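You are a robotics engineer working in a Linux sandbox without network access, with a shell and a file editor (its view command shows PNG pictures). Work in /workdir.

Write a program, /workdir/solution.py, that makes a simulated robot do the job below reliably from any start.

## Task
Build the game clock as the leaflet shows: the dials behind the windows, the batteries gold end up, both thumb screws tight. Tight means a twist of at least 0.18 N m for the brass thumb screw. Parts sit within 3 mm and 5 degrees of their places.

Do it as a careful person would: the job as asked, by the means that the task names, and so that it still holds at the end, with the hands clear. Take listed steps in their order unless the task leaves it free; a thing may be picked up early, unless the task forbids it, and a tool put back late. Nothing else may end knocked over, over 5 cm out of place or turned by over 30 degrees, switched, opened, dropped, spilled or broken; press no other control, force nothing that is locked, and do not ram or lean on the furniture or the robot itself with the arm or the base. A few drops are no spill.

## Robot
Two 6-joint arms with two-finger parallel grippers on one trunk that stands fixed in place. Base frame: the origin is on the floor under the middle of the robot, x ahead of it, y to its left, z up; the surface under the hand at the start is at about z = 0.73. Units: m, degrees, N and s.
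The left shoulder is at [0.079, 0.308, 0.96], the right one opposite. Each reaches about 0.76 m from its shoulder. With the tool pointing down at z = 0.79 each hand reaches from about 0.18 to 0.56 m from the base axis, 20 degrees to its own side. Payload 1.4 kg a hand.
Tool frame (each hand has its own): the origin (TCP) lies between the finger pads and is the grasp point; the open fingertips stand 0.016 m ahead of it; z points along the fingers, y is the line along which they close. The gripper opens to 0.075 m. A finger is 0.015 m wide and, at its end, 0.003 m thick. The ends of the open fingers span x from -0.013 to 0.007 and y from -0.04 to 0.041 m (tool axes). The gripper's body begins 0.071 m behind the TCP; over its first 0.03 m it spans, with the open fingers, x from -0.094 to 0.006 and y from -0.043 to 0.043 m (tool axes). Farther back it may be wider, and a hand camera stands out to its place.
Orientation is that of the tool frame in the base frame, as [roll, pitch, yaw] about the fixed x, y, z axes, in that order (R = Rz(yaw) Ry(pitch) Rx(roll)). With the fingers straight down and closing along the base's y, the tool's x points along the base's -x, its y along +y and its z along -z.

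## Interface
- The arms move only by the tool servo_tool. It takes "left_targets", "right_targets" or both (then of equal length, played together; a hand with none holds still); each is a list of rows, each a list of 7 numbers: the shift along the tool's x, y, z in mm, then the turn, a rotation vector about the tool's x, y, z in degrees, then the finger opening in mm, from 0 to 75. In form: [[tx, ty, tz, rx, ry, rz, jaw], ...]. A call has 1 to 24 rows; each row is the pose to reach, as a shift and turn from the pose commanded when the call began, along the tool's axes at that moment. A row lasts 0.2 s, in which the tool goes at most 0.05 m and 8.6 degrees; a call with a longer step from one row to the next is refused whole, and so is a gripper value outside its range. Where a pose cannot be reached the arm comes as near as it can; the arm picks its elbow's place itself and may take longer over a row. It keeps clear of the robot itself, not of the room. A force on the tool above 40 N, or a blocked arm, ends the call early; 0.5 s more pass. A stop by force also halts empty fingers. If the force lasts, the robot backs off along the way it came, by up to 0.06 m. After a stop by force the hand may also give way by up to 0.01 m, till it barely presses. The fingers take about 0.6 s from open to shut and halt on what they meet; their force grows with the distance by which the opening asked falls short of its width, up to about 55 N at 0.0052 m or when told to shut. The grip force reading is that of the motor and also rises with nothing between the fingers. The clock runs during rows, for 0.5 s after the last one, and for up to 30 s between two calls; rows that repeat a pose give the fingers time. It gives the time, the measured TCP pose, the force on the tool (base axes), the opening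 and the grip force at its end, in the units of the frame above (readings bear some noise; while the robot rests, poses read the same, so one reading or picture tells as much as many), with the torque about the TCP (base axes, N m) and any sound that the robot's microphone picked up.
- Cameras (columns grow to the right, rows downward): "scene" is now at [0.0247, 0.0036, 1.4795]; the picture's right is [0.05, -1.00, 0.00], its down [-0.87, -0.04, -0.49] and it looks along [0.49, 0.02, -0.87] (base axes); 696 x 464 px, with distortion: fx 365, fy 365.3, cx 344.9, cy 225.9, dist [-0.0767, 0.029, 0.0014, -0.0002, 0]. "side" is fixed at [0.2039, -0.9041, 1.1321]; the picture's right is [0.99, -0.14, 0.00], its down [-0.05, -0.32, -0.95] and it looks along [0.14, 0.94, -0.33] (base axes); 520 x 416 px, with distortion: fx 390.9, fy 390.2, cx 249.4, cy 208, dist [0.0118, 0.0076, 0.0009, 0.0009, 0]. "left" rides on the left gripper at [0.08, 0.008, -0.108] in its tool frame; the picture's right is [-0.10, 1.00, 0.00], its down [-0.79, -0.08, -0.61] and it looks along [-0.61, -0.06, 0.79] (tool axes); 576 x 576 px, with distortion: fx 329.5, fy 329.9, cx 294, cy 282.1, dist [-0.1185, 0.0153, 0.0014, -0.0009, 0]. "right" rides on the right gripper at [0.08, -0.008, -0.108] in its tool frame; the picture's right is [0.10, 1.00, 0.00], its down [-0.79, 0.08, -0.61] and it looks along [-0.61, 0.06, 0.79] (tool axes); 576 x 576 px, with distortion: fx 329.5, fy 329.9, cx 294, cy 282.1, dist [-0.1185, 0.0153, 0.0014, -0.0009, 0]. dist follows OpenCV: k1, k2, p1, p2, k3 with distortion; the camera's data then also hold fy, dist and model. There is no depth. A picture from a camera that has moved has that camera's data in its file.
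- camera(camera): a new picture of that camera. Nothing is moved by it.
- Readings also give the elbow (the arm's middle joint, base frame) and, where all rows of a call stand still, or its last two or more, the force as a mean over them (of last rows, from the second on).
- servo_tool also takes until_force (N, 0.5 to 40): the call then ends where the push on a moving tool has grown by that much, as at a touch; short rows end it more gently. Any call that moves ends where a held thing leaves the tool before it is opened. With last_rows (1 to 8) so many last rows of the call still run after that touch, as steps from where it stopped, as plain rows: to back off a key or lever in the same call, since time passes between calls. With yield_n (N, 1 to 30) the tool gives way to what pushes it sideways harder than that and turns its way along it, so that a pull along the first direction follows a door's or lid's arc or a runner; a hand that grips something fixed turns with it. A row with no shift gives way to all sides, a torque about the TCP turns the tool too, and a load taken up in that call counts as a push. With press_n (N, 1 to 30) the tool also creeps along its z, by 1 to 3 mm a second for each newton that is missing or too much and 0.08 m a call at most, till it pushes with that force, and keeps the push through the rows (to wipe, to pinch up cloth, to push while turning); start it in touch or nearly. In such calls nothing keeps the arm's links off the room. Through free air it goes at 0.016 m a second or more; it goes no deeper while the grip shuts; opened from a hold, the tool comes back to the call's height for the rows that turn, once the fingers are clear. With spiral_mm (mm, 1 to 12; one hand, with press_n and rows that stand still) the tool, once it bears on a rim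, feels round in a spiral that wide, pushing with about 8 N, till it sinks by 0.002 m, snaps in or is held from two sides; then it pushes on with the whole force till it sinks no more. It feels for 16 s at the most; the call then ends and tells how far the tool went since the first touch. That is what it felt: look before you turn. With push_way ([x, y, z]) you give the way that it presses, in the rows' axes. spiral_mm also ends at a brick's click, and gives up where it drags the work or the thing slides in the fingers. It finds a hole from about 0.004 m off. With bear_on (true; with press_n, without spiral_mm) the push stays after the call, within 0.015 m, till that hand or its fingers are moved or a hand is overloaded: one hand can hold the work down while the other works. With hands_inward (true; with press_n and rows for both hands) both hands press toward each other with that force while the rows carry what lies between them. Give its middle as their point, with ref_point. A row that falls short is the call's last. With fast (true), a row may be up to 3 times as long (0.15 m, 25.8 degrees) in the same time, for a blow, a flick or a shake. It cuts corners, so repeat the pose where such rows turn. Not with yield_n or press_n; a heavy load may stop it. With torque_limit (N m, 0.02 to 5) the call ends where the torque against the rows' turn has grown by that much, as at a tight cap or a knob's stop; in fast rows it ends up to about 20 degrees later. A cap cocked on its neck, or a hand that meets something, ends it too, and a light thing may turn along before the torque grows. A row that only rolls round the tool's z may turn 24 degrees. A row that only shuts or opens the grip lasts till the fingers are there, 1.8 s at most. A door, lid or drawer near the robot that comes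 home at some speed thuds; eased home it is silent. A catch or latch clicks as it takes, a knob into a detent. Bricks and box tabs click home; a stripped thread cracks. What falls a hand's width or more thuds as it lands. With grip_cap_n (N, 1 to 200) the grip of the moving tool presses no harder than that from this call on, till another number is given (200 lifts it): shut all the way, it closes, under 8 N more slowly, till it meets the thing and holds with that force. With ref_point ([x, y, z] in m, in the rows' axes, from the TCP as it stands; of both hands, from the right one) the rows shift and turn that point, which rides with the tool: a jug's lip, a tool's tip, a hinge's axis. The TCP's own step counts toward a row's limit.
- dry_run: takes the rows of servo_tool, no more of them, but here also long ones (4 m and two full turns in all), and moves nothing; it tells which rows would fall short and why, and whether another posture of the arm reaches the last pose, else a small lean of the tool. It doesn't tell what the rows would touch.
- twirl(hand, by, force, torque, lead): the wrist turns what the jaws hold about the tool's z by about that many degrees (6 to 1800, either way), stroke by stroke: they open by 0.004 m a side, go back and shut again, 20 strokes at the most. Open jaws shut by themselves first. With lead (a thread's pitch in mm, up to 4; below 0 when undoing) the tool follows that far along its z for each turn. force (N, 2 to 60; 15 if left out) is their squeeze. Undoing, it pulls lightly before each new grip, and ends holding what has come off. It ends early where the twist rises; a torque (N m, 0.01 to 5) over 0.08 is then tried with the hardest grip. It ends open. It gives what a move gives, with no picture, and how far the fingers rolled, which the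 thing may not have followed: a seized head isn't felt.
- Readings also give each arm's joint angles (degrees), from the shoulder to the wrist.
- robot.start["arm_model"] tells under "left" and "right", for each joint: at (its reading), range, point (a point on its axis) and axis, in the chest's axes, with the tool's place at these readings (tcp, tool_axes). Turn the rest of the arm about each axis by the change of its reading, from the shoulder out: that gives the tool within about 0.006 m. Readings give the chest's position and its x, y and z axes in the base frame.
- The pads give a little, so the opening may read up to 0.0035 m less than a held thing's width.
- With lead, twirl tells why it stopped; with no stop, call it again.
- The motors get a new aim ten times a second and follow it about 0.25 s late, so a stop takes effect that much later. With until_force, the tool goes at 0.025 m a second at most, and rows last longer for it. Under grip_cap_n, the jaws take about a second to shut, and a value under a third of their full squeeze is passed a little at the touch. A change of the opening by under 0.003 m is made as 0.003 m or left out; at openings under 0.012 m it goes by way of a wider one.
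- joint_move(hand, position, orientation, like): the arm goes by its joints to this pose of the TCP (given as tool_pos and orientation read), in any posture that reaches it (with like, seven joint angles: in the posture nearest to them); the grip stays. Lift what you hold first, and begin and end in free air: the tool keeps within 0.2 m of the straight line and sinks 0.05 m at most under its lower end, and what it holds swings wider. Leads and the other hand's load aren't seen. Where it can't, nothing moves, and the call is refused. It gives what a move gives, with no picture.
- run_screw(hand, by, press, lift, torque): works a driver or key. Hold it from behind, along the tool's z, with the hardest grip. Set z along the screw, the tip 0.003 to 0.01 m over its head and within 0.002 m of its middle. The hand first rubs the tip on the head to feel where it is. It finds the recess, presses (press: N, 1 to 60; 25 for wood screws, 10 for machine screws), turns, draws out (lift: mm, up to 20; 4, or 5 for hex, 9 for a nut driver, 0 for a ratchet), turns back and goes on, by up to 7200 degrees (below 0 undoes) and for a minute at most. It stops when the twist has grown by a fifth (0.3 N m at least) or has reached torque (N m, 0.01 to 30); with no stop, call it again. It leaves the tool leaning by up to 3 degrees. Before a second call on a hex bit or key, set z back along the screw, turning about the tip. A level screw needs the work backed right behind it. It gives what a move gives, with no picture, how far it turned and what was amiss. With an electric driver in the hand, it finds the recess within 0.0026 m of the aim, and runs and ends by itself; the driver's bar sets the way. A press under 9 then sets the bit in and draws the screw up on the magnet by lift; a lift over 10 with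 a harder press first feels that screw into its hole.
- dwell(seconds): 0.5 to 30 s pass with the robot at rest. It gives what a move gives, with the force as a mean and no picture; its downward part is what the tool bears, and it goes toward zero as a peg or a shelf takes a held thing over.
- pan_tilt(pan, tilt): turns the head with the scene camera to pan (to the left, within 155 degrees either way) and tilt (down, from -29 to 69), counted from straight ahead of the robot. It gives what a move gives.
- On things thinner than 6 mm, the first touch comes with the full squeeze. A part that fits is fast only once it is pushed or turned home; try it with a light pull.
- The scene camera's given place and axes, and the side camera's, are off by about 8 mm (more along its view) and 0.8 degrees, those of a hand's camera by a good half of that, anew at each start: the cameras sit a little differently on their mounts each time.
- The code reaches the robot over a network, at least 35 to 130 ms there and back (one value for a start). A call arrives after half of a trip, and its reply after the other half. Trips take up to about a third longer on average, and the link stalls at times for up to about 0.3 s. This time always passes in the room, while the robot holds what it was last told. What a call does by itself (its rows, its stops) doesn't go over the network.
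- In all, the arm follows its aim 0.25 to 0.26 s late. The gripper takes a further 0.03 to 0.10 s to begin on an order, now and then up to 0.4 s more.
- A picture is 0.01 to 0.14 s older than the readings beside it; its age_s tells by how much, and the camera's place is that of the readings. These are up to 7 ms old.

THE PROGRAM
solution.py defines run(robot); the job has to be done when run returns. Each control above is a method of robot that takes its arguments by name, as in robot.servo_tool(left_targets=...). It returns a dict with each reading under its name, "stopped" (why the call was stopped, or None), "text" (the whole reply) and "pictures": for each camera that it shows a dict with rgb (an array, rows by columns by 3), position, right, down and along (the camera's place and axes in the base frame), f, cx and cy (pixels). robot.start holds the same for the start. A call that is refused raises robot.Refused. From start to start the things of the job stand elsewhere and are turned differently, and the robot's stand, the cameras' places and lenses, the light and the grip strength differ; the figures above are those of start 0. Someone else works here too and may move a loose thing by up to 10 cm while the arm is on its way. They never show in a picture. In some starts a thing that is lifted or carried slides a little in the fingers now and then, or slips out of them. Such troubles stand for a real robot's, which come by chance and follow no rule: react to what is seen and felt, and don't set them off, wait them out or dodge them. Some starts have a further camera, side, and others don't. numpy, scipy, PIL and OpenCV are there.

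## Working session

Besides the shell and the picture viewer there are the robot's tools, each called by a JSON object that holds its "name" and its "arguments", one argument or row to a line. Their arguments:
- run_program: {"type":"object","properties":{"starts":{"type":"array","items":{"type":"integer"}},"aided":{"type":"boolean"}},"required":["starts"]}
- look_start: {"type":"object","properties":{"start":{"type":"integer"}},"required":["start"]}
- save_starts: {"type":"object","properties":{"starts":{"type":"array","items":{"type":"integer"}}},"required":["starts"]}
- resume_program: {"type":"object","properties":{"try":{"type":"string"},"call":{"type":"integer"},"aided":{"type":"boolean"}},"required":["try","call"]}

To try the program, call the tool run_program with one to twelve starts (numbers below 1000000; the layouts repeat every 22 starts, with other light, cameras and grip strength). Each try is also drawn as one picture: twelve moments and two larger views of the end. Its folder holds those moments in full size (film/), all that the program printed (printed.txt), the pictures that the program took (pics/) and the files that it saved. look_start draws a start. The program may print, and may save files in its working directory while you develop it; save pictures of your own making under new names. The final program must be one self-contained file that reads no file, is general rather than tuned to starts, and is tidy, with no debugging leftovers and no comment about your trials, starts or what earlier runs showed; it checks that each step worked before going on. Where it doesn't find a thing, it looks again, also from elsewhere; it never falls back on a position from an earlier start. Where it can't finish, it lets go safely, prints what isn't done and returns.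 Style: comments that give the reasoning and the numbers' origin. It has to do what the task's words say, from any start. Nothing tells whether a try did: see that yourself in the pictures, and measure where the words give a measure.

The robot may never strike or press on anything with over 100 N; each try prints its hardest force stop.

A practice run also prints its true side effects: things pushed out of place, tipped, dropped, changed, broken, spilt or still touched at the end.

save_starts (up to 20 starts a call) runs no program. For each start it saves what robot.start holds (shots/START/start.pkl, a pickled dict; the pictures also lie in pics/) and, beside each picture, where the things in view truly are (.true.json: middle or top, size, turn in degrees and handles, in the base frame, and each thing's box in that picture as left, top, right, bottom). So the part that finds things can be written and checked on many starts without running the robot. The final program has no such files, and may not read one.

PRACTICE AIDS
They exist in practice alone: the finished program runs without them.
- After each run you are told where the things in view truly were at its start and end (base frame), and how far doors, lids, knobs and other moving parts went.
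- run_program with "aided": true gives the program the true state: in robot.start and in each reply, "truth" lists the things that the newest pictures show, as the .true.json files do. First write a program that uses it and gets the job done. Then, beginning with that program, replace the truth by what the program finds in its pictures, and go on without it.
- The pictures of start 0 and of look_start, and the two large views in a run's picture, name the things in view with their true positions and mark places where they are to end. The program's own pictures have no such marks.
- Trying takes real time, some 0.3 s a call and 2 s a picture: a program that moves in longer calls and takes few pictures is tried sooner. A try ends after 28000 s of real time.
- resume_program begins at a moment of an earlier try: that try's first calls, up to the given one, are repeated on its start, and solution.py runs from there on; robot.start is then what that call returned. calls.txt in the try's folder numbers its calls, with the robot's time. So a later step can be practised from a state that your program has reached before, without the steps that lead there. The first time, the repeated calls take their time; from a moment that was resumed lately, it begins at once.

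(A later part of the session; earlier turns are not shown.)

{"name": "run_program", "arguments": {
  "starts": [181,182,183,184,185,186,187,188,189,190,191,192]
}}

```text
start 181: the program ran to its end; ended at 329 s after 179 calls; force stops 0; side effects: gc pane is still touched; picture: runs/044_start181/film.png
truly, at the start (base frame, m): wooden clock case middle [0.561, 0.127, 0.782], turned 104.0 degrees; clear dial pane middle [0.623, 0.365, 0.778], turned -92.0 degrees; clock movement middle [0.433, 0.594, 0.768], turned -3.0 degrees; blue battery middle [0.505, 0.269, 0.755], turned -180.0 degrees; black clock plunger middle [0.56, 0.307, 0.75], turned 124.0 degrees; clock movement middle [0.503, -0.136, 0.768], turned -43.0 degrees; blue battery middle [0.458, -0.235, 0.755], turned 179.0 degrees; white clock plunger middle [0.354, -0.03, 0.75], turned 41.0 degrees; orange rocker bar middle [0.405, 0.26, 0.734], turned -40.0 degrees; wooden clock top middle [0.731, -0.146, 0.745], turned 91.0 degrees; brass thumb screw middle [0.358, 0.397, 0.739], turned -100.0 degrees; brass thumb screw middle [0.365, -0.165, 0.739], turned -76.0 degrees; small parts holder middle [0.41, 0.42, 0.741], turned -90.0 degrees; small parts holder middle [0.41, -0.18, 0.741], turned -90.0 degrees; rocker rest middle [0.445, 0.12, 0.736], turned -90.0 degrees
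truly, at the end (base frame, m): wooden clock case middle [0.496, 0.46, 0.782], turned 105.0 degrees; clear dial pane middle [0.565, 0.462, 0.946], turned -76.0 degrees; clock movement middle [0.419, 0.618, 0.768], turned 31.0 degrees; blue battery middle [0.505, 0.269, 0.755], turned -180.0 degrees; black clock plunger middle [0.56, 0.307, 0.75], turned 124.0 degrees; clock movement middle [0.503, -0.136, 0.768], turned -43.0 degrees; blue battery middle [0.458, -0.235, 0.755], turned 179.0 degrees; white clock plunger middle [0.354, -0.03, 0.75], turned 41.0 degrees; orange rocker bar middle [0.405, 0.26, 0.734], turned -40.0 degrees; wooden clock top middle [0.731, -0.146, 0.745], turned 91.0 degrees; brass thumb screw middle [0.358, 0.397, 0.739], turned -100.0 degrees; brass thumb screw middle [0.365, -0.165, 0.739], turned -76.0 degrees; pane holder middle [0.637, 0.363, 0.74], turned -114.0 degrees; small parts holder middle [0.41, 0.42, 0.741], turned -90.0 degrees; game clock leaflet middle [0.811, 0.212, 0.863], turned -84.0 degrees; small parts holder middle [0.41, -0.18, 0.741], turned -90.0 degrees
12x the left arm did not get where it was sent. | 1x Giving up on the pane (part 1). | 1x CRASH

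start 182: the program ran to its end; ended at 1554 s after 765 calls; force stops 0; side effects: none; picture: runs/044_start182/film.png
truly, at the start (base frame, m): wooden clock case middle [0.54, 0.12, 0.782], turned -91.0 degrees; clear dial pane middle [0.467, 0.401, 0.778], turned -86.0 degrees; clock movement middle [0.635, 0.216, 0.768], turned -99.0 degrees; blue battery middle [0.475, 0.064, 0.759], turned -97.0 degrees; black clock plunger middle [0.316, 0.214, 0.75], turned -179.0 degrees; clock movement middle [0.47, -0.116, 0.768], turned 113.0 degrees; blue battery middle [0.548, -0.29, 0.755], turned 50.0 degrees; white clock plunger middle [0.34, -0.372, 0.75], turned 6.0 degrees; orange rocker bar middle [0.375, 0.032, 0.734], turned -53.0 degrees; wooden clock top middle [0.622, -0.158, 0.745], turned -139.0 degrees; brass thumb screw middle [0.488, 0.273, 0.739], turned 36.0 degrees; brass thumb screw middle [0.479, -0.017, 0.739], turned 18.0 degrees; small parts holder middle [0.36, 0.42, 0.741], turned -90.0 degrees; small parts holder middle [0.36, -0.18, 0.741], turned -90.0 degrees; pane holder middle [0.468, 0.401, 0.74], turned -86.0 degrees; rocker rest middle [0.463, 0.062, 0.736], turned -89.0 degrees
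truly, at the end (base frame, m): wooden clock case middle [0.322, 0.021, 0.782], turned -90.0 degrees; clear dial pane middle [0.293, 0.021, 0.785], turned 90.0 degrees; clock movement middle [0.31, -0.023, 0.784], turned -90.0 degrees; blue battery middle [0.341, -0.022, 0.801], turned -151.0 degrees; black clock plunger middle [0.321, 0.063, 0.85], turned 82.0 degrees; clock movement middle [0.31, 0.063, 0.784], turned -90.0 degrees; blue battery middle [0.341, 0.064, 0.801], turned -15.0 degrees; white clock plunger middle [0.321, -0.023, 0.85], turned 16.0 degrees; orange rocker bar middle [0.321, 0.02, 0.826], turned -90.0 degrees; wooden clock top middle [0.321, 0.02, 0.843], turned -90.0 degrees; brass thumb screw middle [0.322, 0.116, 0.841], turned -170.0 degrees; brass thumb screw middle [0.321, -0.074, 0.841], turned -81.0 degrees; small parts holder middle [0.36, 0.42, 0.741], turned -90.0 degrees; small parts holder middle [0.36, -0.18, 0.741], turned -90.0 degrees; pane holder middle [0.467, 0.401, 0.74], turned -86.0 degrees
1x The clock is built; its screws took over 0.22 and 0.22 N m.

start 183: the program ran to its end; ended at 864 s after 446 calls; force stops 0; side effects: none; picture: runs/044_start183/film.png
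truly, at the start (base frame, m): wooden clock case middle [0.502, -0.073, 0.782], turned 88.0 degrees; clear dial pane middle [0.601, 0.165, 0.778], turned -100.0 degrees; clock movement middle [0.502, 0.143, 0.768], turned -144.0 degrees; blue battery middle [0.5, 0.205, 0.755], turned 158.0 degrees; black clock plunger middle [0.249, 0.252, 0.75], turned 102.0 degrees; clock movement middle [0.417, -0.492, 0.768], turned -155.0 degrees; blue battery middle [0.325, -0.211, 0.755], turned -165.0 degrees; white clock plunger middle [0.553, -0.225, 0.75], turned -8.0 degrees; orange rocker bar middle [0.38, -0.021, 0.744], turned -8.0 degrees; wooden clock top middle [0.558, -0.342, 0.745], turned 17.0 degrees; brass thumb screw middle [0.296, 0.046, 0.739], turned 63.0 degrees; brass thumb screw middle [0.372, -0.261, 0.739], turned -131.0 degrees; rocker rest middle [0.374, 0.028, 0.736], turned -75.0 degrees; small parts holder middle [0.31, -0.38, 0.741], turned -90.0 degrees; small parts holder middle [0.31, 0.22, 0.741], turned -90.0 degrees; pane holder middle [0.601, 0.165, 0.74], turned -100.0 degrees
truly, at the end (base frame, m): wooden clock case middle [0.382, -0.137, 0.782], turned 180.0 degrees; clear dial pane middle [0.382, -0.109, 0.785], turned 0.0 degrees; clock movement middle [0.339, -0.126, 0.784], turned 180.0 degrees; blue battery middle [0.339, -0.156, 0.801], turned 132.0 degrees; black clock plunger middle [0.425, -0.137, 0.85], turned 10.0 degrees; clock movement middle [0.425, -0.127, 0.784], turned 180.0 degrees; blue battery middle [0.425, -0.156, 0.801], turned -6.0 degrees; white clock plunger middle [0.628, -0.234, 0.75], turned -174.0 degrees; orange rocker bar middle [0.382, -0.137, 0.826], turned 0.0 degrees; wooden clock top middle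 [0.382, -0.137, 0.843], turned 0.0 degrees; brass thumb screw middle [0.296, 0.046, 0.739], turned 63.0 degrees; brass thumb screw middle [0.372, -0.261, 0.739], turned -131.0 degrees; small parts holder middle [0.31, -0.38, 0.741], turned -90.0 degrees; small parts holder middle [0.31, 0.22, 0.741], turned -90.0 degrees
1x the white plunger lies otherwise than it seemed. | 9x there is no way to bring the white plunger to its place. | 1x the white plunger can't be made out from above it. | 1x Giving up on the white plunger (part 9).

start 184: the program ran to its end; ended at 1423 s after 731 calls; force stops 0; side effects: none; picture: runs/044_start184/film.png
truly, at the start (base frame, m): wooden clock case middle [0.511, 0.194, 0.782], turned 122.0 degrees; clear dial pane middle [0.528, 0.43, 0.778], turned -87.0 degrees; clock movement middle [0.364, 0.641, 0.768], turned 87.0 degrees; blue battery middle [0.215, 0.395, 0.755], turned -110.0 degrees; black clock plunger middle [0.355, 0.554, 0.75], turned 90.0 degrees; clock movement middle [0.478, -0.291, 0.768], turned -49.0 degrees; blue battery middle [0.215, -0.172, 0.755], turned -66.0 degrees; white clock plunger middle [0.433, -0.055, 0.75], turned 79.0 degrees; orange rocker bar middle [0.329, 0.005, 0.734], turned -18.0 degrees; wooden clock top middle [0.522, -0.08, 0.745], turned -84.0 degrees; brass thumb screw middle [0.37, 0.309, 0.739], turned 111.0 degrees; brass thumb screw middle [0.232, -0.106, 0.739], turned 103.0 degrees; rocker rest middle [0.295, 0.17, 0.736], turned -90.0 degrees; small parts holder middle [0.27, -0.16, 0.741], turned -87.0 degrees; small parts holder middle [0.26, 0.47, 0.741], turned -90.0 degrees; pane holder middle [0.529, 0.43, 0.74], turned -87.0 degrees
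truly, at the end (base frame, m): wooden clock case middle [0.225, 0.16, 0.782], turned 89.0 degrees; clear dial pane middle [0.253, 0.159, 0.785], turned 89.0 degrees; clock movement middle [0.235, 0.117, 0.784], turned 89.0 degrees; blue battery middle [0.206, 0.203, 0.801], turned -71.0 degrees; black clock plunger middle [0.224, 0.117, 0.85], turned 126.0 degrees; clock movement middle [0.236, 0.202, 0.784], turned 89.0 degrees; blue battery middle [0.205, 0.117, 0.801], turned 5.0 degrees; white clock plunger middle [0.225, 0.203, 0.85], turned -101.0 degrees; orange rocker bar middle [0.225, 0.16, 0.826], turned -91.0 degrees; wooden clock top middle [0.225, 0.16, 0.843], turned -91.0 degrees; brass thumb screw middle [0.224, 0.065, 0.841], turned 24.0 degrees; brass thumb screw middle [0.226, 0.255, 0.841], turned 70.0 degrees; small parts holder middle [0.26, 0.47, 0.741], turned -90.0 degrees; small parts holder middle [0.27, -0.16, 0.741], turned -87.0 degrees; rocker rest middle [0.295, 0.17, 0.736], turned -90.0 degrees
1x the right arm did not get where it was sent. | 1x The clock is built; its screws took over 0.23 and 0.23 N m.

start 185: the program ran to its end; ended at 329 s after 167 calls; force stops 0; side effects: gc pane is still touched; picture: runs/044_start185/film.png
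truly, at the start (base frame, m): wooden clock case middle [0.621, 0.017, 0.782], turned -72.0 degrees; clear dial pane middle [0.666, 0.276, 0.778], turned -99.0 degrees; clock movement middle [0.352, 0.2, 0.768], turned 4.0 degrees; blue battery middle [0.469, 0.069, 0.755], turned -21.0 degrees; black clock plunger middle [0.521, 0.443, 0.75], turned -26.0 degrees; clock movement middle [0.328, -0.132, 0.768], turned -90.0 degrees; blue battery middle [0.472, -0.247, 0.755], turned 83.0 degrees; white clock plunger middle [0.659, -0.227, 0.75], turned -143.0 degrees; orange rocker bar middle [0.47, -0.1, 0.734], turned -99.0 degrees; wooden clock top middle [0.572, -0.222, 0.745], turned -88.0 degrees; brass thumb screw middle [0.506, 0.195, 0.739], turned -159.0 degrees; brass thumb screw middle [0.489, -0.348, 0.739], turned 49.0 degrees; small parts holder middle [0.36, -0.28, 0.741], turned -90.0 degrees; rocker rest middle [0.395, 0.02, 0.736], turned -90.0 degrees; small parts holder middle [0.463, 0.412, 0.741], turned -122.0 degrees
truly, at the end (base frame, m): wooden clock case middle [0.338, 0.198, 0.782], turned -90.0 degrees; clear dial pane middle [0.324, 0.207, 0.927], turned 92.0 degrees; clock movement middle [0.401, 0.518, 0.768], turned -150.0 degrees; blue battery middle [0.469, 0.069, 0.755], turned -21.0 degrees; black clock plunger middle [0.521, 0.443, 0.75], turned -26.0 degrees; clock movement middle [0.328, -0.132, 0.768], turned -90.0 degrees; blue battery middle [0.472, -0.247, 0.755], turned 83.0 degrees; white clock plunger middle [0.659, -0.227, 0.75], turned -143.0 degrees; orange rocker bar middle [0.47, -0.1, 0.734], turned -99.0 degrees; wooden clock top middle [0.572, -0.222, 0.745], turned -88.0 degrees; brass thumb screw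 middle [0.506, 0.195, 0.739], turned -159.0 degrees; brass thumb screw middle [0.489, -0.348, 0.739], turned 49.0 degrees; rocker rest middle [0.395, 0.02, 0.736], turned -90.0 degrees; small parts holder middle [0.463, 0.412, 0.741], turned -122.0 degrees; small parts holder middle [0.36, -0.28, 0.741], turned -90.0 degrees; pane holder middle [0.666, 0.276, 0.74], turned -120.0 degrees
1x a move is out of the left arm's reach. | 1x there is no way to bring the pane to its place. | 1x CRASH

start 186: the program ran to its end; ended at 1257 s after 642 calls; force stops 0; side effects: none; picture: runs/044_start186/film.png
truly, at the start (base frame, m): wooden clock case middle [0.553, -0.079, 0.782], turned -101.0 degrees; clear dial pane middle [0.552, 0.215, 0.778], turned -86.0 degrees; clock movement middle [0.46, 0.247, 0.768], turned -37.0 degrees; blue battery middle [0.449, 0.32, 0.755], turned 82.0 degrees; black clock plunger middle [0.257, -0.156, 0.75], turned -70.0 degrees; clock movement middle [0.624, -0.325, 0.768], turned 0.0 degrees; blue battery middle [0.339, -0.185, 0.755], turned 167.0 degrees; white clock plunger middle [0.316, -0.268, 0.75], turned 30.0 degrees; orange rocker bar middle [0.455, 0.084, 0.734], turned 71.0 degrees; wooden clock top middle [0.496, -0.326, 0.745], turned -93.0 degrees; brass thumb screw middle [0.427, -0.025, 0.739], turned 18.0 degrees; brass thumb screw middle [0.417, -0.331, 0.739], turned 4.0 degrees; rocker rest middle [0.345, -0.08, 0.736], turned -90.0 degrees; small parts holder middle [0.31, -0.38, 0.741], turned -90.0 degrees; small parts holder middle [0.31, 0.22, 0.741], turned -90.0 degrees; pane holder middle [0.553, 0.215, 0.74], turned -86.0 degrees
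truly, at the end (base frame, m): wooden clock case middle [0.338, 0.08, 0.782], turned 15.0 degrees; clear dial pane middle [0.345, 0.053, 0.785], turned 15.0 degrees; clock movement middle [0.3, 0.058, 0.784], turned 15.0 degrees; black clock plunger middle [0.297, 0.069, 0.85], turned 163.0 degrees; clock movement middle [0.383, 0.081, 0.784], turned 15.0 degrees; blue battery middle [0.375, 0.11, 0.801], turned -32.0 degrees; white clock plunger middle [0.379, 0.092, 0.85], turned 108.0 degrees; orange rocker bar middle [0.338, 0.081, 0.826], turned -165.0 degrees; wooden clock top middle [0.338, 0.081, 0.843], turned 15.0 degrees; brass thumb screw middle [0.43, 0.105, 0.841], turned 56.0 degrees; brass thumb screw middle [0.247, 0.055, 0.841], turned -63.0 degrees; small parts holder middle [0.31, -0.38, 0.741], turned -90.0 degrees; small parts holder middle [0.31, 0.22, 0.741], turned -90.0 degrees
1x The clock is built; its screws took over 0.23 and 0.22 N m.

start 187: the program ran to its end; ended at 1417 s after 720 calls; force stops 0; side effects: none; picture: runs/044_start187/film.png
truly, at the start (base frame, m): wooden clock case middle [0.576, 0.162, 0.782], turned -130.0 degrees; clear dial pane middle [0.622, 0.407, 0.778], turned -103.0 degrees; clock movement middle [0.377, 0.665, 0.768], turned -170.0 degrees; blue battery middle [0.52, 0.318, 0.755], turned -1.0 degrees; black clock plunger middle [0.489, 0.384, 0.75], turned -111.0 degrees; clock movement middle [0.452, -0.156, 0.768], turned 87.0 degrees; blue battery middle [0.537, -0.245, 0.755], turned -115.0 degrees; white clock plunger middle [0.422, 0.102, 0.75], turned 151.0 degrees; orange rocker bar middle [0.357, 0.279, 0.739], turned -155.0 degrees; wooden clock top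 middle [0.589, -0.064, 0.745], turned 132.0 degrees; brass thumb screw middle [0.479, 0.46, 0.739], turned -105.0 degrees; brass thumb screw middle [0.428, -0.075, 0.739], turned -36.0 degrees; small parts holder middle [0.36, -0.13, 0.741], turned -90.0 degrees; small parts holder middle [0.36, 0.47, 0.741], turned -90.0 degrees; rocker rest middle [0.378, 0.313, 0.736], turned -61.0 degrees
truly, at the end (base frame, m): wooden clock case middle [0.347, 0.079, 0.782], turned 87.0 degrees; clear dial pane middle [0.375, 0.078, 0.785], turned 87.0 degrees; clock movement middle [0.361, 0.121, 0.784], turned 87.0 degrees; blue battery middle [0.33, 0.123, 0.801], turned -43.0 degrees; black clock plunger middle [0.345, 0.036, 0.85], turned 111.0 degrees; clock movement middle [0.357, 0.035, 0.784], turned 87.0 degrees; blue battery middle [0.326, 0.037, 0.801], turned -44.0 degrees; white clock plunger middle [0.349, 0.121, 0.85], turned 9.0 degrees; orange rocker bar middle [0.347, 0.078, 0.826], turned 86.0 degrees; wooden clock top middle [0.347, 0.079, 0.843], turned 87.0 degrees; brass thumb screw middle [0.343, -0.016, 0.841], turned 94.0 degrees; brass thumb screw middle [0.351, 0.173, 0.841], turned 52.0 degrees; small parts holder middle [0.36, 0.47, 0.741], turned -90.0 degrees; rocker rest middle [0.378, 0.313, 0.736], turned -61.0 degrees; small parts holder middle [0.36, -0.13, 0.741], turned -90.0 degrees
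1x the black plunger lies otherwise than it seemed. | 1x The clock is built; its screws took over 0.24 and 0.21 N m.

start 188: the program ran to its end; ended at 1284 s after 619 calls; force stops 0; side effects: none; picture: runs/044_start188/film.png
truly, at the start (base frame, m): wooden clock case middle [0.609, 0.195, 0.782], turned 85.0 degrees; clear dial pane middle [0.558, 0.42, 0.778], turned -102.0 degrees; clock movement middle [0.461, 0.462, 0.768], turned 163.0 degrees; blue battery middle [0.376, 0.568, 0.755], turned 8.0 degrees; black clock plunger middle [0.47, 0.306, 0.75], turned -110.0 degrees; clock movement middle [0.497, 0.127, 0.768], turned -82.0 degrees; blue battery middle [0.443, 0.218, 0.755], turned 111.0 degrees; white clock plunger middle [0.451, -0.11, 0.75], turned -82.0 degrees; orange rocker bar middle [0.415, -0.019, 0.734], turned 140.0 degrees; wooden clock top middle [0.536, -0.176, 0.745], turned 80.0 degrees; brass thumb screw middle [0.532, 0.27, 0.739], turned -21.0 degrees; brass thumb screw middle [0.596, 0.02, 0.739], turned 89.0 degrees; rocker rest middle [0.345, 0.12, 0.736], turned -90.0 degrees; small parts holder middle [0.31, -0.18, 0.741], turned -90.0 degrees; small parts holder middle [0.31, 0.42, 0.741], turned -90.0 degrees; pane holder middle [0.559, 0.42, 0.74], turned -102.0 degrees
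truly, at the end (base frame, m): wooden clock case middle [0.332, 0.007, 0.782], turned 31.0 degrees; clear dial pane middle [0.346, -0.018, 0.785], turned -149.0 degrees; clock movement middle [0.301, -0.026, 0.784], turned 31.0 degrees; blue battery middle [0.285, 0.001, 0.801], turned -47.0 degrees; black clock plunger middle [0.296, -0.016, 0.85], turned -82.0 degrees; clock movement middle [0.375, 0.019, 0.784], turned 31.0 degrees; blue battery middle [0.359, 0.045, 0.801], turned 52.0 degrees; white clock plunger middle [0.369, 0.028, 0.85], turned -32.0 degrees; orange rocker bar middle [0.332, 0.006, 0.826], turned -149.0 degrees; wooden clock top middle [0.332, 0.006, 0.843], turned 31.0 degrees; brass thumb screw middle [0.251, -0.043, 0.841], turned 25.0 degrees; brass thumb screw middle [0.413, 0.056, 0.841], turned 132.0 degrees; small parts holder middle [0.31, 0.42, 0.741], turned -90.0 degrees; small parts holder middle [0.31, -0.18, 0.741], turned -90.0 degrees
1x The clock is built; its screws took over 0.22 and 0.24 N m.

start 189: the program ran to its end; ended at 1371 s after 715 calls; force stops 0; side effects: none; picture: runs/044_start189/film.png
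truly, at the start (base frame, m): wooden clock case middle [0.607, 0.096, 0.782], turned -93.0 degrees; clear dial pane middle [0.619, 0.357, 0.778], turned -88.0 degrees; clock movement middle [0.55, 0.391, 0.768], turned -106.0 degrees; blue battery middle [0.483, 0.12, 0.755], turned 133.0 degrees; black clock plunger middle [0.33, 0.238, 0.75], turned 101.0 degrees; clock movement middle [0.507, -0.33, 0.768], turned -108.0 degrees; blue battery middle [0.462, -0.109, 0.755], turned 22.0 degrees; white clock plunger middle [0.41, -0.109, 0.75], turned -66.0 degrees; orange rocker bar middle [0.41, 0.101, 0.736], turned -143.0 degrees; wooden clock top middle [0.599, -0.171, 0.745], turned 43.0 degrees; brass thumb screw middle [0.449, 0.184, 0.739], turned 167.0 degrees; brass thumb screw middle [0.456, -0.198, 0.739], turned -157.0 degrees; small parts holder middle [0.36, 0.37, 0.741], turned -90.0 degrees; small parts holder middle [0.36, -0.23, 0.741], turned -90.0 degrees
truly, at the end (base frame, m): wooden clock case middle [0.394, 0.222, 0.782], turned -146.0 degrees; clear dial pane middle [0.377, 0.245, 0.785], turned -146.0 degrees; clock movement middle [0.422, 0.256, 0.784], turned -146.0 degrees; blue battery middle [0.44, 0.231, 0.801], turned 116.0 degrees; black clock plunger middle [0.428, 0.247, 0.85], turned -7.0 degrees; clock movement middle [0.351, 0.208, 0.784], turned -146.0 degrees; blue battery middle [0.369, 0.182, 0.801], turned 28.0 degrees; white clock plunger middle [0.357, 0.198, 0.85], turned -141.0 degrees; orange rocker bar middle [0.393, 0.222, 0.826], turned -146.0 degrees; wooden clock top middle [0.393, 0.222, 0.843], turned 34.0 degrees; brass thumb screw middle [0.472, 0.276, 0.841], turned -161.0 degrees; brass thumb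 screw middle [0.315, 0.169, 0.841], turned -157.0 degrees; small parts holder middle [0.36, 0.37, 0.741], turned -90.0 degrees; small parts holder middle [0.36, -0.23, 0.741], turned -90.0 degrees
1x the pane does not go in. | 1x The clock is built; its screws took over 0.22 and 0.24 N m.

start 190: the program ran to its end; ended at 1424 s after 681 calls; force stops 0; side effects: none; picture: runs/044_start190/film.png
truly, at the start (base frame, m): wooden clock case middle [0.546, 0.032, 0.782], turned -79.0 degrees; clear dial pane middle [0.496, 0.299, 0.778], turned -115.0 degrees; clock movement middle [0.455, 0.487, 0.768], turned -63.0 degrees; blue battery middle [0.355, 0.513, 0.755], turned 120.0 degrees; black clock plunger middle [0.374, 0.283, 0.75], turned -167.0 degrees; clock movement middle [0.484, -0.26, 0.768], turned 33.0 degrees; blue battery middle [0.201, -0.263, 0.755], turned 161.0 degrees; white clock plunger middle [0.399, 0.07, 0.75], turned 77.0 degrees; orange rocker bar middle [0.369, 0.159, 0.734], turned 22.0 degrees; wooden clock top middle [0.327, -0.098, 0.745], turned 175.0 degrees; brass thumb screw middle [0.461, 0.038, 0.739], turned -47.0 degrees; brass thumb screw middle [0.199, -0.2, 0.739], turned 139.0 degrees; rocker rest middle [0.295, 0.02, 0.736], turned -90.0 degrees; small parts holder middle [0.26, 0.32, 0.741], turned -90.0 degrees; small parts holder middle [0.26, -0.28, 0.741], turned -90.0 degrees; pane holder middle [0.496, 0.298, 0.74], turned -115.0 degrees
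truly, at the end (base frame, m): wooden clock case middle [0.346, 0.415, 0.782], turned -31.0 degrees; clear dial pane middle [0.332, 0.391, 0.785], turned 149.0 degrees; clock movement middle [0.304, 0.428, 0.784], turned -31.0 degrees; blue battery middle [0.319, 0.454, 0.801], turned 171.0 degrees; black clock plunger middle [0.309, 0.437, 0.85], turned -77.0 degrees; clock movement middle [0.377, 0.384, 0.784], turned -30.0 degrees; blue battery middle [0.393, 0.41, 0.801], turned -3.0 degrees; white clock plunger middle [0.383, 0.394, 0.85], turned 58.0 degrees; orange rocker bar middle [0.346, 0.415, 0.826], turned -32.0 degrees; wooden clock top middle [0.346, 0.416, 0.843], turned 149.0 degrees; brass thumb screw middle [0.264, 0.464, 0.841], turned -48.0 degrees; brass thumb screw middle [0.428, 0.367, 0.841], turned -180.0 degrees; small parts holder middle [0.26, 0.32, 0.741], turned -90.0 degrees; small parts holder middle [0.26, -0.28, 0.741], turned -90.0 degrees
1x the case slipped out of the fingers. | 1x The case was dropped. | 1x the left arm was stopped: stopped in row 8 (left hand): the held thing left the t | 1x The movement was dropped. | 1x the left arm was stopped: out of reach. | 1x The clock is built; its screws took over 0.23 and 0.27 N m.

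start 191: the program ran to its end; ended at 2447 s after 1274 calls; force stops 0; side effects: none; picture: runs/044_start191/film.png
truly, at the start (base frame, m): wooden clock case middle [0.571, 0.179, 0.782], turned -97.0 degrees; clear dial pane middle [0.429, 0.447, 0.778], turned -71.0 degrees; clock movement middle [0.467, 0.286, 0.768], turned 107.0 degrees; blue battery middle [0.522, 0.319, 0.755], turned -91.0 degrees; black clock plunger middle [0.207, 0.607, 0.75], turned -7.0 degrees; clock movement middle [0.377, 0.243, 0.768], turned 53.0 degrees; blue battery middle [0.241, 0.241, 0.755], turned -93.0 degrees; white clock plunger middle [0.208, 0.046, 0.75], turned 73.0 degrees; orange rocker bar middle [0.257, 0.146, 0.734], turned -79.0 degrees; wooden clock top middle [0.431, -0.12, 0.745], turned -9.0 degrees; brass thumb screw middle [0.397, 0.582, 0.739], turned -105.0 degrees; brass thumb screw middle [0.305, 0.076, 0.739], turned -175.0 degrees; small parts holder middle [0.26, -0.03, 0.741], turned -90.0 degrees; rocker rest middle [0.295, 0.27, 0.736], turned -90.0 degrees; pane holder middle [0.43, 0.448, 0.74], turned -71.0 degrees; small parts holder middle [0.26, 0.57, 0.741], turned -90.0 degrees
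truly, at the end (base frame, m): wooden clock case middle [0.493, 0.155, 0.782], turned -126.0 degrees; clear dial pane middle [0.469, 0.171, 0.785], turned 54.0 degrees; clock movement middle [0.458, 0.127, 0.784], turned -126.0 degrees; blue battery middle [0.534, 0.178, 0.801], turned -178.0 degrees; black clock plunger middle [0.517, 0.189, 0.85], turned -36.0 degrees; clock movement middle [0.508, 0.196, 0.784], turned -126.0 degrees; blue battery middle [0.483, 0.108, 0.801], turned -24.0 degrees; white clock plunger middle [0.467, 0.12, 0.85], turned -58.0 degrees; orange rocker bar middle [0.492, 0.155, 0.826], turned 54.0 degrees; wooden clock top middle [0.493, 0.154, 0.843], turned 54.0 degrees; brass thumb screw middle [0.548, 0.232, 0.841], turned 176.0 degrees; brass thumb screw middle [0.437, 0.078, 0.841], turned 118.0 degrees; small parts holder middle [0.26, 0.57, 0.741], turned -90.0 degrees; rocker rest middle [0.295, 0.27, 0.736], turned -90.0 degrees; pane holder middle [0.43, 0.448, 0.74], turned -71.0 degrees
3x the left arm finds no free way. | 1x the hand does not get down to the case. | 1x the case has moved, or the movement in the fingers. | 4x the movement does not go in. | 1x the black plunger lies otherwise than it seemed. | 1x a move is out of the left arm's reach. | 3x the screw does not go in. | 1x The clock is built; its screws took over 0.22 and 0.26 N m.

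start 192: the program ran to its end; ended at 1351 s after 673 calls; force stops 0; side effects: none; picture: runs/044_start192/film.png
truly, at the start (base frame, m): wooden clock case middle [0.635, 0.153, 0.782], turned -177.0 degrees; clear dial pane middle [0.587, 0.442, 0.778], turned -94.0 degrees; clock movement middle [0.368, 0.264, 0.768], turned -79.0 degrees; blue battery middle [0.567, 0.313, 0.755], turned 42.0 degrees; black clock plunger middle [0.371, 0.625, 0.75], turned 81.0 degrees; clock movement middle [0.475, 0.016, 0.768], turned -86.0 degrees; blue battery middle [0.393, -0.209, 0.755], turned 171.0 degrees; white clock plunger middle [0.468, -0.145, 0.75], turned -76.0 degrees; orange rocker bar middle [0.505, 0.283, 0.734], turned 98.0 degrees; wooden clock top middle [0.624, -0.051, 0.745], turned -60.0 degrees; brass thumb screw middle [0.462, 0.606, 0.739], turned 86.0 degrees; brass thumb screw middle [0.488, -0.08, 0.739], turned 10.0 degrees; small parts holder middle [0.41, 0.52, 0.741], turned -90.0 degrees; small parts holder middle [0.41, -0.08, 0.741], turned -90.0 degrees; rocker rest middle [0.445, 0.22, 0.736], turned -90.0 degrees; pane holder middle [0.588, 0.442, 0.74], turned -94.0 degrees
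truly, at the end (base frame, m): wooden clock case middle [0.356, 0.179, 0.782], turned -92.0 degrees; clear dial pane middle [0.328, 0.18, 0.785], turned 88.0 degrees; clock movement middle [0.346, 0.222, 0.784], turned -91.0 degrees; blue battery middle [0.376, 0.222, 0.801], turned 119.0 degrees; black clock plunger middle [0.356, 0.222, 0.85], turned 9.0 degrees; clock movement middle [0.343, 0.137, 0.784], turned -92.0 degrees; blue battery middle [0.374, 0.136, 0.801], turned 145.0 degrees; white clock plunger middle [0.355, 0.137, 0.85], turned -24.0 degrees; orange rocker bar middle [0.356, 0.179, 0.826], turned 89.0 degrees; wooden clock top middle [0.356, 0.179, 0.843], turned -92.0 degrees; brass thumb screw middle [0.359, 0.274, 0.841], turned 135.0 degrees; brass thumb screw middle [0.354, 0.085, 0.841], turned 128.0 degrees; small parts holder middle [0.41, 0.52, 0.741], turned -90.0 degrees; small parts holder middle [0.41, -0.08, 0.741], turned -90.0 degrees
1x the case can't be made out from above it. | 1x the case is not where it was. | 1x The clock is built; its screws took over 0.21 and 0.27 N m.
```

```bash
cd /workdir; cut -c1-190 runs/044_start181/log.txt | sed -n '17,75p'; tail -25 runs/044_start181/log.txt | cut -c1-170
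```

```text
   top 4 [ 732. -145.  744.] yaw 91 tilt 0
   battery 4 [ 459. -234.  755.] yaw -0 tilt 0
== finding the case | call 67 look 18 t 136 cpu 28
facing 15.2
== choosing its place | call 67 look 18 t 136 cpu 28
site (array([0.5 , 0.46]), 105, ['movement']) [37.6 37.3 47.2]
== moving the case | call 67 look 18 t 136 cpu 39
movement left cost 4.7 None tilt 10/10 skew 0 t 114.9
  look 0 True False [-0.4, -0.2, 0.1, -0.0, 0.0, -0.0]
  look 1 True False [-0.6, -0.1, 0.1, -0.0, 0.0, -0.1]
  look 2 True False [-0.7, -0.3, 0.1, -0.0, 0.0, -0.0]
  miss [0.5, -0.2, -0.3, -0.0, 0.2, -0.1]
  width 13.1 of 13.8, 52 N
  hold True False case False [-0.2, -0.4, -0.6, -0.1, 0.1, -0.4]
  hold True False case False [-0.0, 0.0, -0.1, 0.0, -0.0, 0.0]
  down [-1.1, 0.4, 0.2, 0.2, -0.0, -0.2]
  put True [0.4, 0.2, 0.0, -0.1, -0.0, 0.9]
== moving the case | call 91 look 24 t 184 cpu 41
case left cost 0.0 0 tilt 50/50 skew 0 t 184.0
  anchor [1.4, -0.4, 1.7, 0.1, 0.0, 0.1]
  look 0 True False [-0.0, -0.2, 0.0, -0.0, 0.0, 0.0]
  look 1 True False [-0.1, -0.3, 0.1, -0.0, 0.0, 0.0]
  look 2 True False [-0.1, -0.3, 0.1, -0.0, 0.0, 0.0]
  miss [-1.2, -0.4, -1.7, 0.1, -0.0, -0.3]
  miss [-1.0, -1.1, 0.4, 0.1, -0.3, -0.3]
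  width 11.9 of 12.0, 52 N
  hold True False case True [0.1, -0.2, -0.8, -0.0, -0.0, 0.3]
  hold True False case True [-0.0, 0.0, -0.0, 0.1, 0.0, 0.0]
  down [2.7, 1.4, -1.9, -0.1, 0.3, -0.0]
  put True [0.4, 3.3, 0.0, 0.2, -0.0, 0.0]
== the pane (part 1) | call 117 look 30 t 227 cpu 45
pane left cost 6.3 0 tilt 20/20 skew 22 t 227.4
  anchor [0.6, 1.9, 0.5, -0.3, 0.1, -0.1]
  look 0 False False [2.2, 4.6, 1.0, 0.0, 0.0, -0.0]
  look 1 True False [2.2, 3.7, 0.9, 0.1, -0.1, 0.0]
  look 2 True False [1.8, 3.6, 0.7, 0.1, -0.1, 0.1]
  miss [-1.2, -0.2, 1.1, 0.1, 0.1, 0.1]
  width 2.2 of 3.0, 52 N
  hold True False case True [0.8, 0.2, 0.4, 0.2, -0.6, -0.1]
Trouble: the left arm did not get where it was sent.
== the pane (part 1) | call 135 look 34 t 258 cpu 48
pane left cost 3.6 0 tilt 22/20 skew 0 t 258.4
Trouble: the left arm did not get where it was sent.
== the pane (part 1) | call 139 look 34 t 265 cpu 49
pane left cost 5.0 0 tilt 22/20 skew 0 t 264.9
Trouble: the left arm did not get where it was sent.
== the pane (part 1) | call 143 look 34 t 271 cpu 49
pane left cost 6.4 0 tilt 21/20 skew 0 t 271.3
Trouble: the left arm did not get where it was sent.
== the pane (part 1) | call 147 look 34 t 278 cpu 50
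pane left cost 7.8 0 tilt 23/20 skew 0 t 277.8
Trouble: the left arm did not get where it was sent.
== the pane (part 1) | call 151 look 34 t 284 cpu 51
pane left cost 9.2 0 tilt 22/20 skew 0 t 284.2
Trouble: the left arm did not get where it was sent.
== the pane (part 1) | call 155 look 34 t 291 cpu 51
pane left cost 10.6 0 tilt 23/20 skew 0 t 290.6
Trouble: the left arm did not get where it was sent.
== the pane (part 1) | call 159 look 34 t 297 cpu 52
  File "/workdir/dev/rig.py", line 49, in g
    try: f(*a)
         ~^^^^
  File "/workdir/dev/rig.py", line 58, in whole
    b=begin(robot);b.attempt(b.survey);inventory(b);b.build();b.finish();checkpoint(b,'end')
                                                              ~~~~~~~~^^
  File "/workdir/dev/sol.py", line 3022, in finish
    self.attempt(lambda: self.set_down(hand.held()))
    ~~~~~~~~~~~~^^^^^^^^^^^^^^^^^^^^^^^^^^^^^^^^^^^^
  File "/workdir/dev/sol.py", line 3011, in attempt
    return move()
  File "/workdir/dev/sol.py", line 3022, in <lambda>
    self.attempt(lambda: self.set_down(hand.held()))
                         ~~~~~~~~~~~~~^^^^^^^^^^^^^
  File "/workdir/dev/sol.py", line 2807, in set_down
    self.carry(thing, self.planner.plan(thing, thing.pose()[None], anywhere, aside=True))
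                      ~~~~~~~~~~~~~~~~~^^^^^^^^^^^^^^^^^^^^^^^^^^^^^^^^^^^^^^^^^^^^^^^^^
  File "/workdir/dev/sol.py", line 2190, in plan
    stops, there = self.picks(thing, poses[i], ghosts)
                   ~~~~~~~~~~^^^^^^^^^^^^^^^^^^^^^^^^^
  File "/workdir/dev/sol.py", line 2096, in picks
    turned = tools[v, g] @ inv(poses[v] @ grips.tool[g]) @ thing.parent.pose()
                                                           ^^^^^^^^^^^^^^^^^
AttributeError: 'Arm' object has no attribute 'pose'
CRASH
```

```bash
cd /workdir; cut -c1-190 runs/044_start185/log.txt | sed -n '17,200p' | grep -v "  look" | tail -62
```

```text
  peck 2 mouth 92.0 drop 23.4 [0.1, 1.2, 89.4, 0.2, -0.2, 0.2]
  peck 3 mouth 92.0 drop 23.4 [0.3, 1.7, 88.4, 0.6, -0.3, -0.0]
  peck 4 mouth 92.0 drop 23.4 [3.0, -0.3, 89.6, 0.2, -1.2, 0.4]
  peck 5 mouth 92.0 drop 23.4 [-2.0, 0.8, 88.4, 0.8, -0.1, -0.1]
  hold True False case True [-1.1, 0.0, 0.0, 0.0, 0.7, 0.0]
  peck 6 mouth 92.0 drop 23.4 [-0.1, 2.0, 87.9, 0.6, -0.2, 0.0]
  peck 7 mouth 92.0 drop 23.4 [-1.2, 0.9, 87.6, 0.6, -0.4, 0.5]
  peck 8 mouth 92.0 drop 23.4 [-0.2, 1.2, 86.7, 0.4, -0.0, 0.7]
  peck 9 mouth 92.0 drop 23.4 [-0.7, 1.1, 86.0, 1.0, -0.4, 0.3]
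  hold True False case False [-1.8, -0.0, -0.0, 0.0, 1.2, 0.0]
  peck 10 mouth 92.0 drop 23.4 [1.7, 0.9, 86.5, 1.1, -0.6, 0.2]
  peck 11 mouth 92.0 drop 23.4 [0.3, 1.0, 85.9, 0.8, -0.3, -0.5]
  peck 12 mouth 92.0 drop 23.4 [0.5, 0.9, 84.8, 1.3, -0.7, -0.0]
  peck 13 mouth 92.0 drop 23.4 [0.3, 0.4, 83.6, 1.0, -0.1, 0.2]
  hold True False case False [-2.0, -0.0, -0.0, 0.0, 1.4, 0.0]
  peck 14 mouth 92.0 drop 23.4 [0.2, 2.6, 85.7, 1.4, -0.8, 0.8]
  peck 15 mouth 92.0 drop 23.4 [-0.9, 1.1, 85.1, 2.2, -0.3, 0.2]
  peck 16 mouth 92.0 drop 23.4 [0.5, 0.6, 84.5, 1.5, -0.2, -0.2]
  peck 17 mouth 92.0 drop 23.4 [-1.4, 1.4, 84.5, 2.0, -0.5, -0.4]
  hold True False case True [-2.3, -0.0, -0.2, -0.0, 1.5, 0.1]
  peck 18 mouth 92.0 drop 23.4 [1.1, -0.4, 86.2, 1.9, -0.5, -0.5]
  peck 19 mouth 92.0 drop 23.4 [-0.8, -0.4, 85.4, 1.1, -0.1, 0.2]
  peck 20 mouth 92.0 drop 23.4 [-1.3, 0.5, 85.0, 1.6, -0.5, 0.9]
  peck 21 mouth 92.0 drop 23.4 [1.5, 0.0, 84.0, 1.8, -0.1, 0.6]
  hold True False case True [-1.9, -0.0, 0.0, 0.0, 1.3, -0.0]
  peck 22 mouth 92.0 drop 23.4 [-0.8, 0.3, 85.9, 1.6, -0.8, 0.6]
  peck 23 mouth 92.0 drop 23.4 [0.2, -0.8, 85.4, 1.8, -0.5, -0.3]
  peck 24 mouth 92.0 drop 23.4 [2.0, -0.3, 85.1, 1.3, -0.4, -0.5]
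  peck 25 mouth 92.0 drop 23.4 [-2.9, -0.4, 84.9, 1.7, -0.4, -0.1]
  hold True False case False [-2.3, -0.0, 0.1, -0.0, 1.7, 0.0]
  peck 26 mouth 92.0 drop 23.4 [2.6, 0.1, 86.0, 1.7, -0.5, 0.8]
  peck 27 mouth 92.0 drop 23.4 [-1.0, 0.3, 85.4, 1.2, -0.2, 0.9]
Trouble: a move is out of the left arm's reach.
== the pane (part 1) | call 167 look 40 t 328 cpu 54
Trouble: there is no way to bring the pane to its place.
== putting down the pane | call 167 look 40 t 328 cpu 55
Traceback (most recent call last):
  File "/workdir/dev/rig.py", line 49, in g
    try: f(*a)
         ~^^^^
  File "/workdir/dev/rig.py", line 58, in whole
    b=begin(robot);b.attempt(b.survey);inventory(b);b.build();b.finish();checkpoint(b,'end')
                                                    ~~~~~~~^^
  File "/workdir/dev/sol.py", line 3005, in build
    self.attempt(move)
    ~~~~~~~~~~~~^^^^^^
  File "/workdir/dev/sol.py", line 3011, in attempt
    return move()
  File "/workdir/dev/sol.py", line 2981, in <lambda>
    return f"putting down the {held.kind}", lambda: self.set_down(held)
                                                    ~~~~~~~~~~~~~^^^^^^
  File "/workdir/dev/sol.py", line 2807, in set_down
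    self.carry(thing, self.planner.plan(thing, thing.pose()[None], anywhere, aside=True))
                      ~~~~~~~~~~~~~~~~~^^^^^^^^^^^^^^^^^^^^^^^^^^^^^^^^^^^^^^^^^^^^^^^^^
  File "/workdir/dev/sol.py", line 2190, in plan
    stops, there = self.picks(thing, poses[i], ghosts)
                   ~~~~~~~~~~^^^^^^^^^^^^^^^^^^^^^^^^^
  File "/workdir/dev/sol.py", line 2096, in picks
    turned = tools[v, g] @ inv(poses[v] @ grips.tool[g]) @ thing.parent.pose()
                                                           ^^^^^^^^^^^^^^^^^
AttributeError: 'Arm' object has no attribute 'pose'
CRASH
```

```bash
cd /workdir/dev; cat rr.py | head -50; sed -n '128,142p' ../runs/044_start181/calls.txt | cut -c1-260
```

```text
"""reading and replaying rec.pkl"""
import os; os.environ['OMP_NUM_THREADS']='1'; os.environ['OPENBLAS_NUM_THREADS']='1'
import pickle,glob
from rp import *
def load(run):
    d=(glob.glob(f'/workdir/runs/{run}')+glob.glob(f'/workdir/runs/{run}*'))[0];f=open(d+'/rec.pkl','rb');L=[]
    while True:
        try: L.append(pickle.load(f))
        except (EOFError,pickle.UnpicklingError): return L
def pic(p): return dict(p,rgb=cv2.imdecode(p['rgb'],1))
def play(run,each=None,log=False,limit=999,L=None):
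    L=L or load(run);w=World(L[0][1]);n=0
    if log: w.note=lambda arm,view,k,f,tag:f and print('     %s %s sc %.2f sup %.2f ag %.2f sp %.2f sh %.2f'%(k,tag,f.score,f.support,f.agree,f.spill,f.share))
    for x in L:
        if x[0]=='read':
            for a in w.arms: q=a.q;a.read(x[1]);w.moved(a,norm(a.q-q))
        if x[0]=='look':
            a=w.arms[x[1]=='right'];p=pic(x[2])
            for b,s in zip(w.arms,x[3]): b.side=s
            if log: print('view',n)
            v=w.digest(a,p);n+=1
            if each: each(w,a,v,p)
            if n>=limit: break
    return w
def gmap(w):
    g=w.ground;im=np.zeros(g.SIZE+(3,),np.uint8);im[g.room>0]=(60,60,60);im[g.inside>0]=(0,90,90);im[g.bare>0]=(0,160,160);im[(g.strange>0)&(g.bare==0)]+=np.uint8((90,0,0));im[g.free<0,2]=220
    im=cv2.resize(im,None,fx=3,fy=3,interpolation=0)
    for t in w.things:
        p=(apply(t.pose(),t.shape.body)[:,1::-1]-g.CORNER[::-1])/g.CELL*3+1
        cv2.polylines(im,[cv2.convexHull(p.astype(np.int32))],True,(255,255,0))
    return np.ascontiguousarray(im[::-1,::-1])
128 245.7 s servo_tool
129 246.8 s servo_tool
130 249.8 s servo_tool
131 249.9 s camera
132 254.4 s servo_tool
133 255.2 s joint_move
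134 256.0 s joint_move
135 258.4 s servo_tool
136 260.9 s servo_tool
137 261.7 s joint_move
138 262.5 s joint_move
139 264.9 s servo_tool
140 267.3 s servo_tool
141 268.1 s joint_move
142 268.9 s joint_move
```

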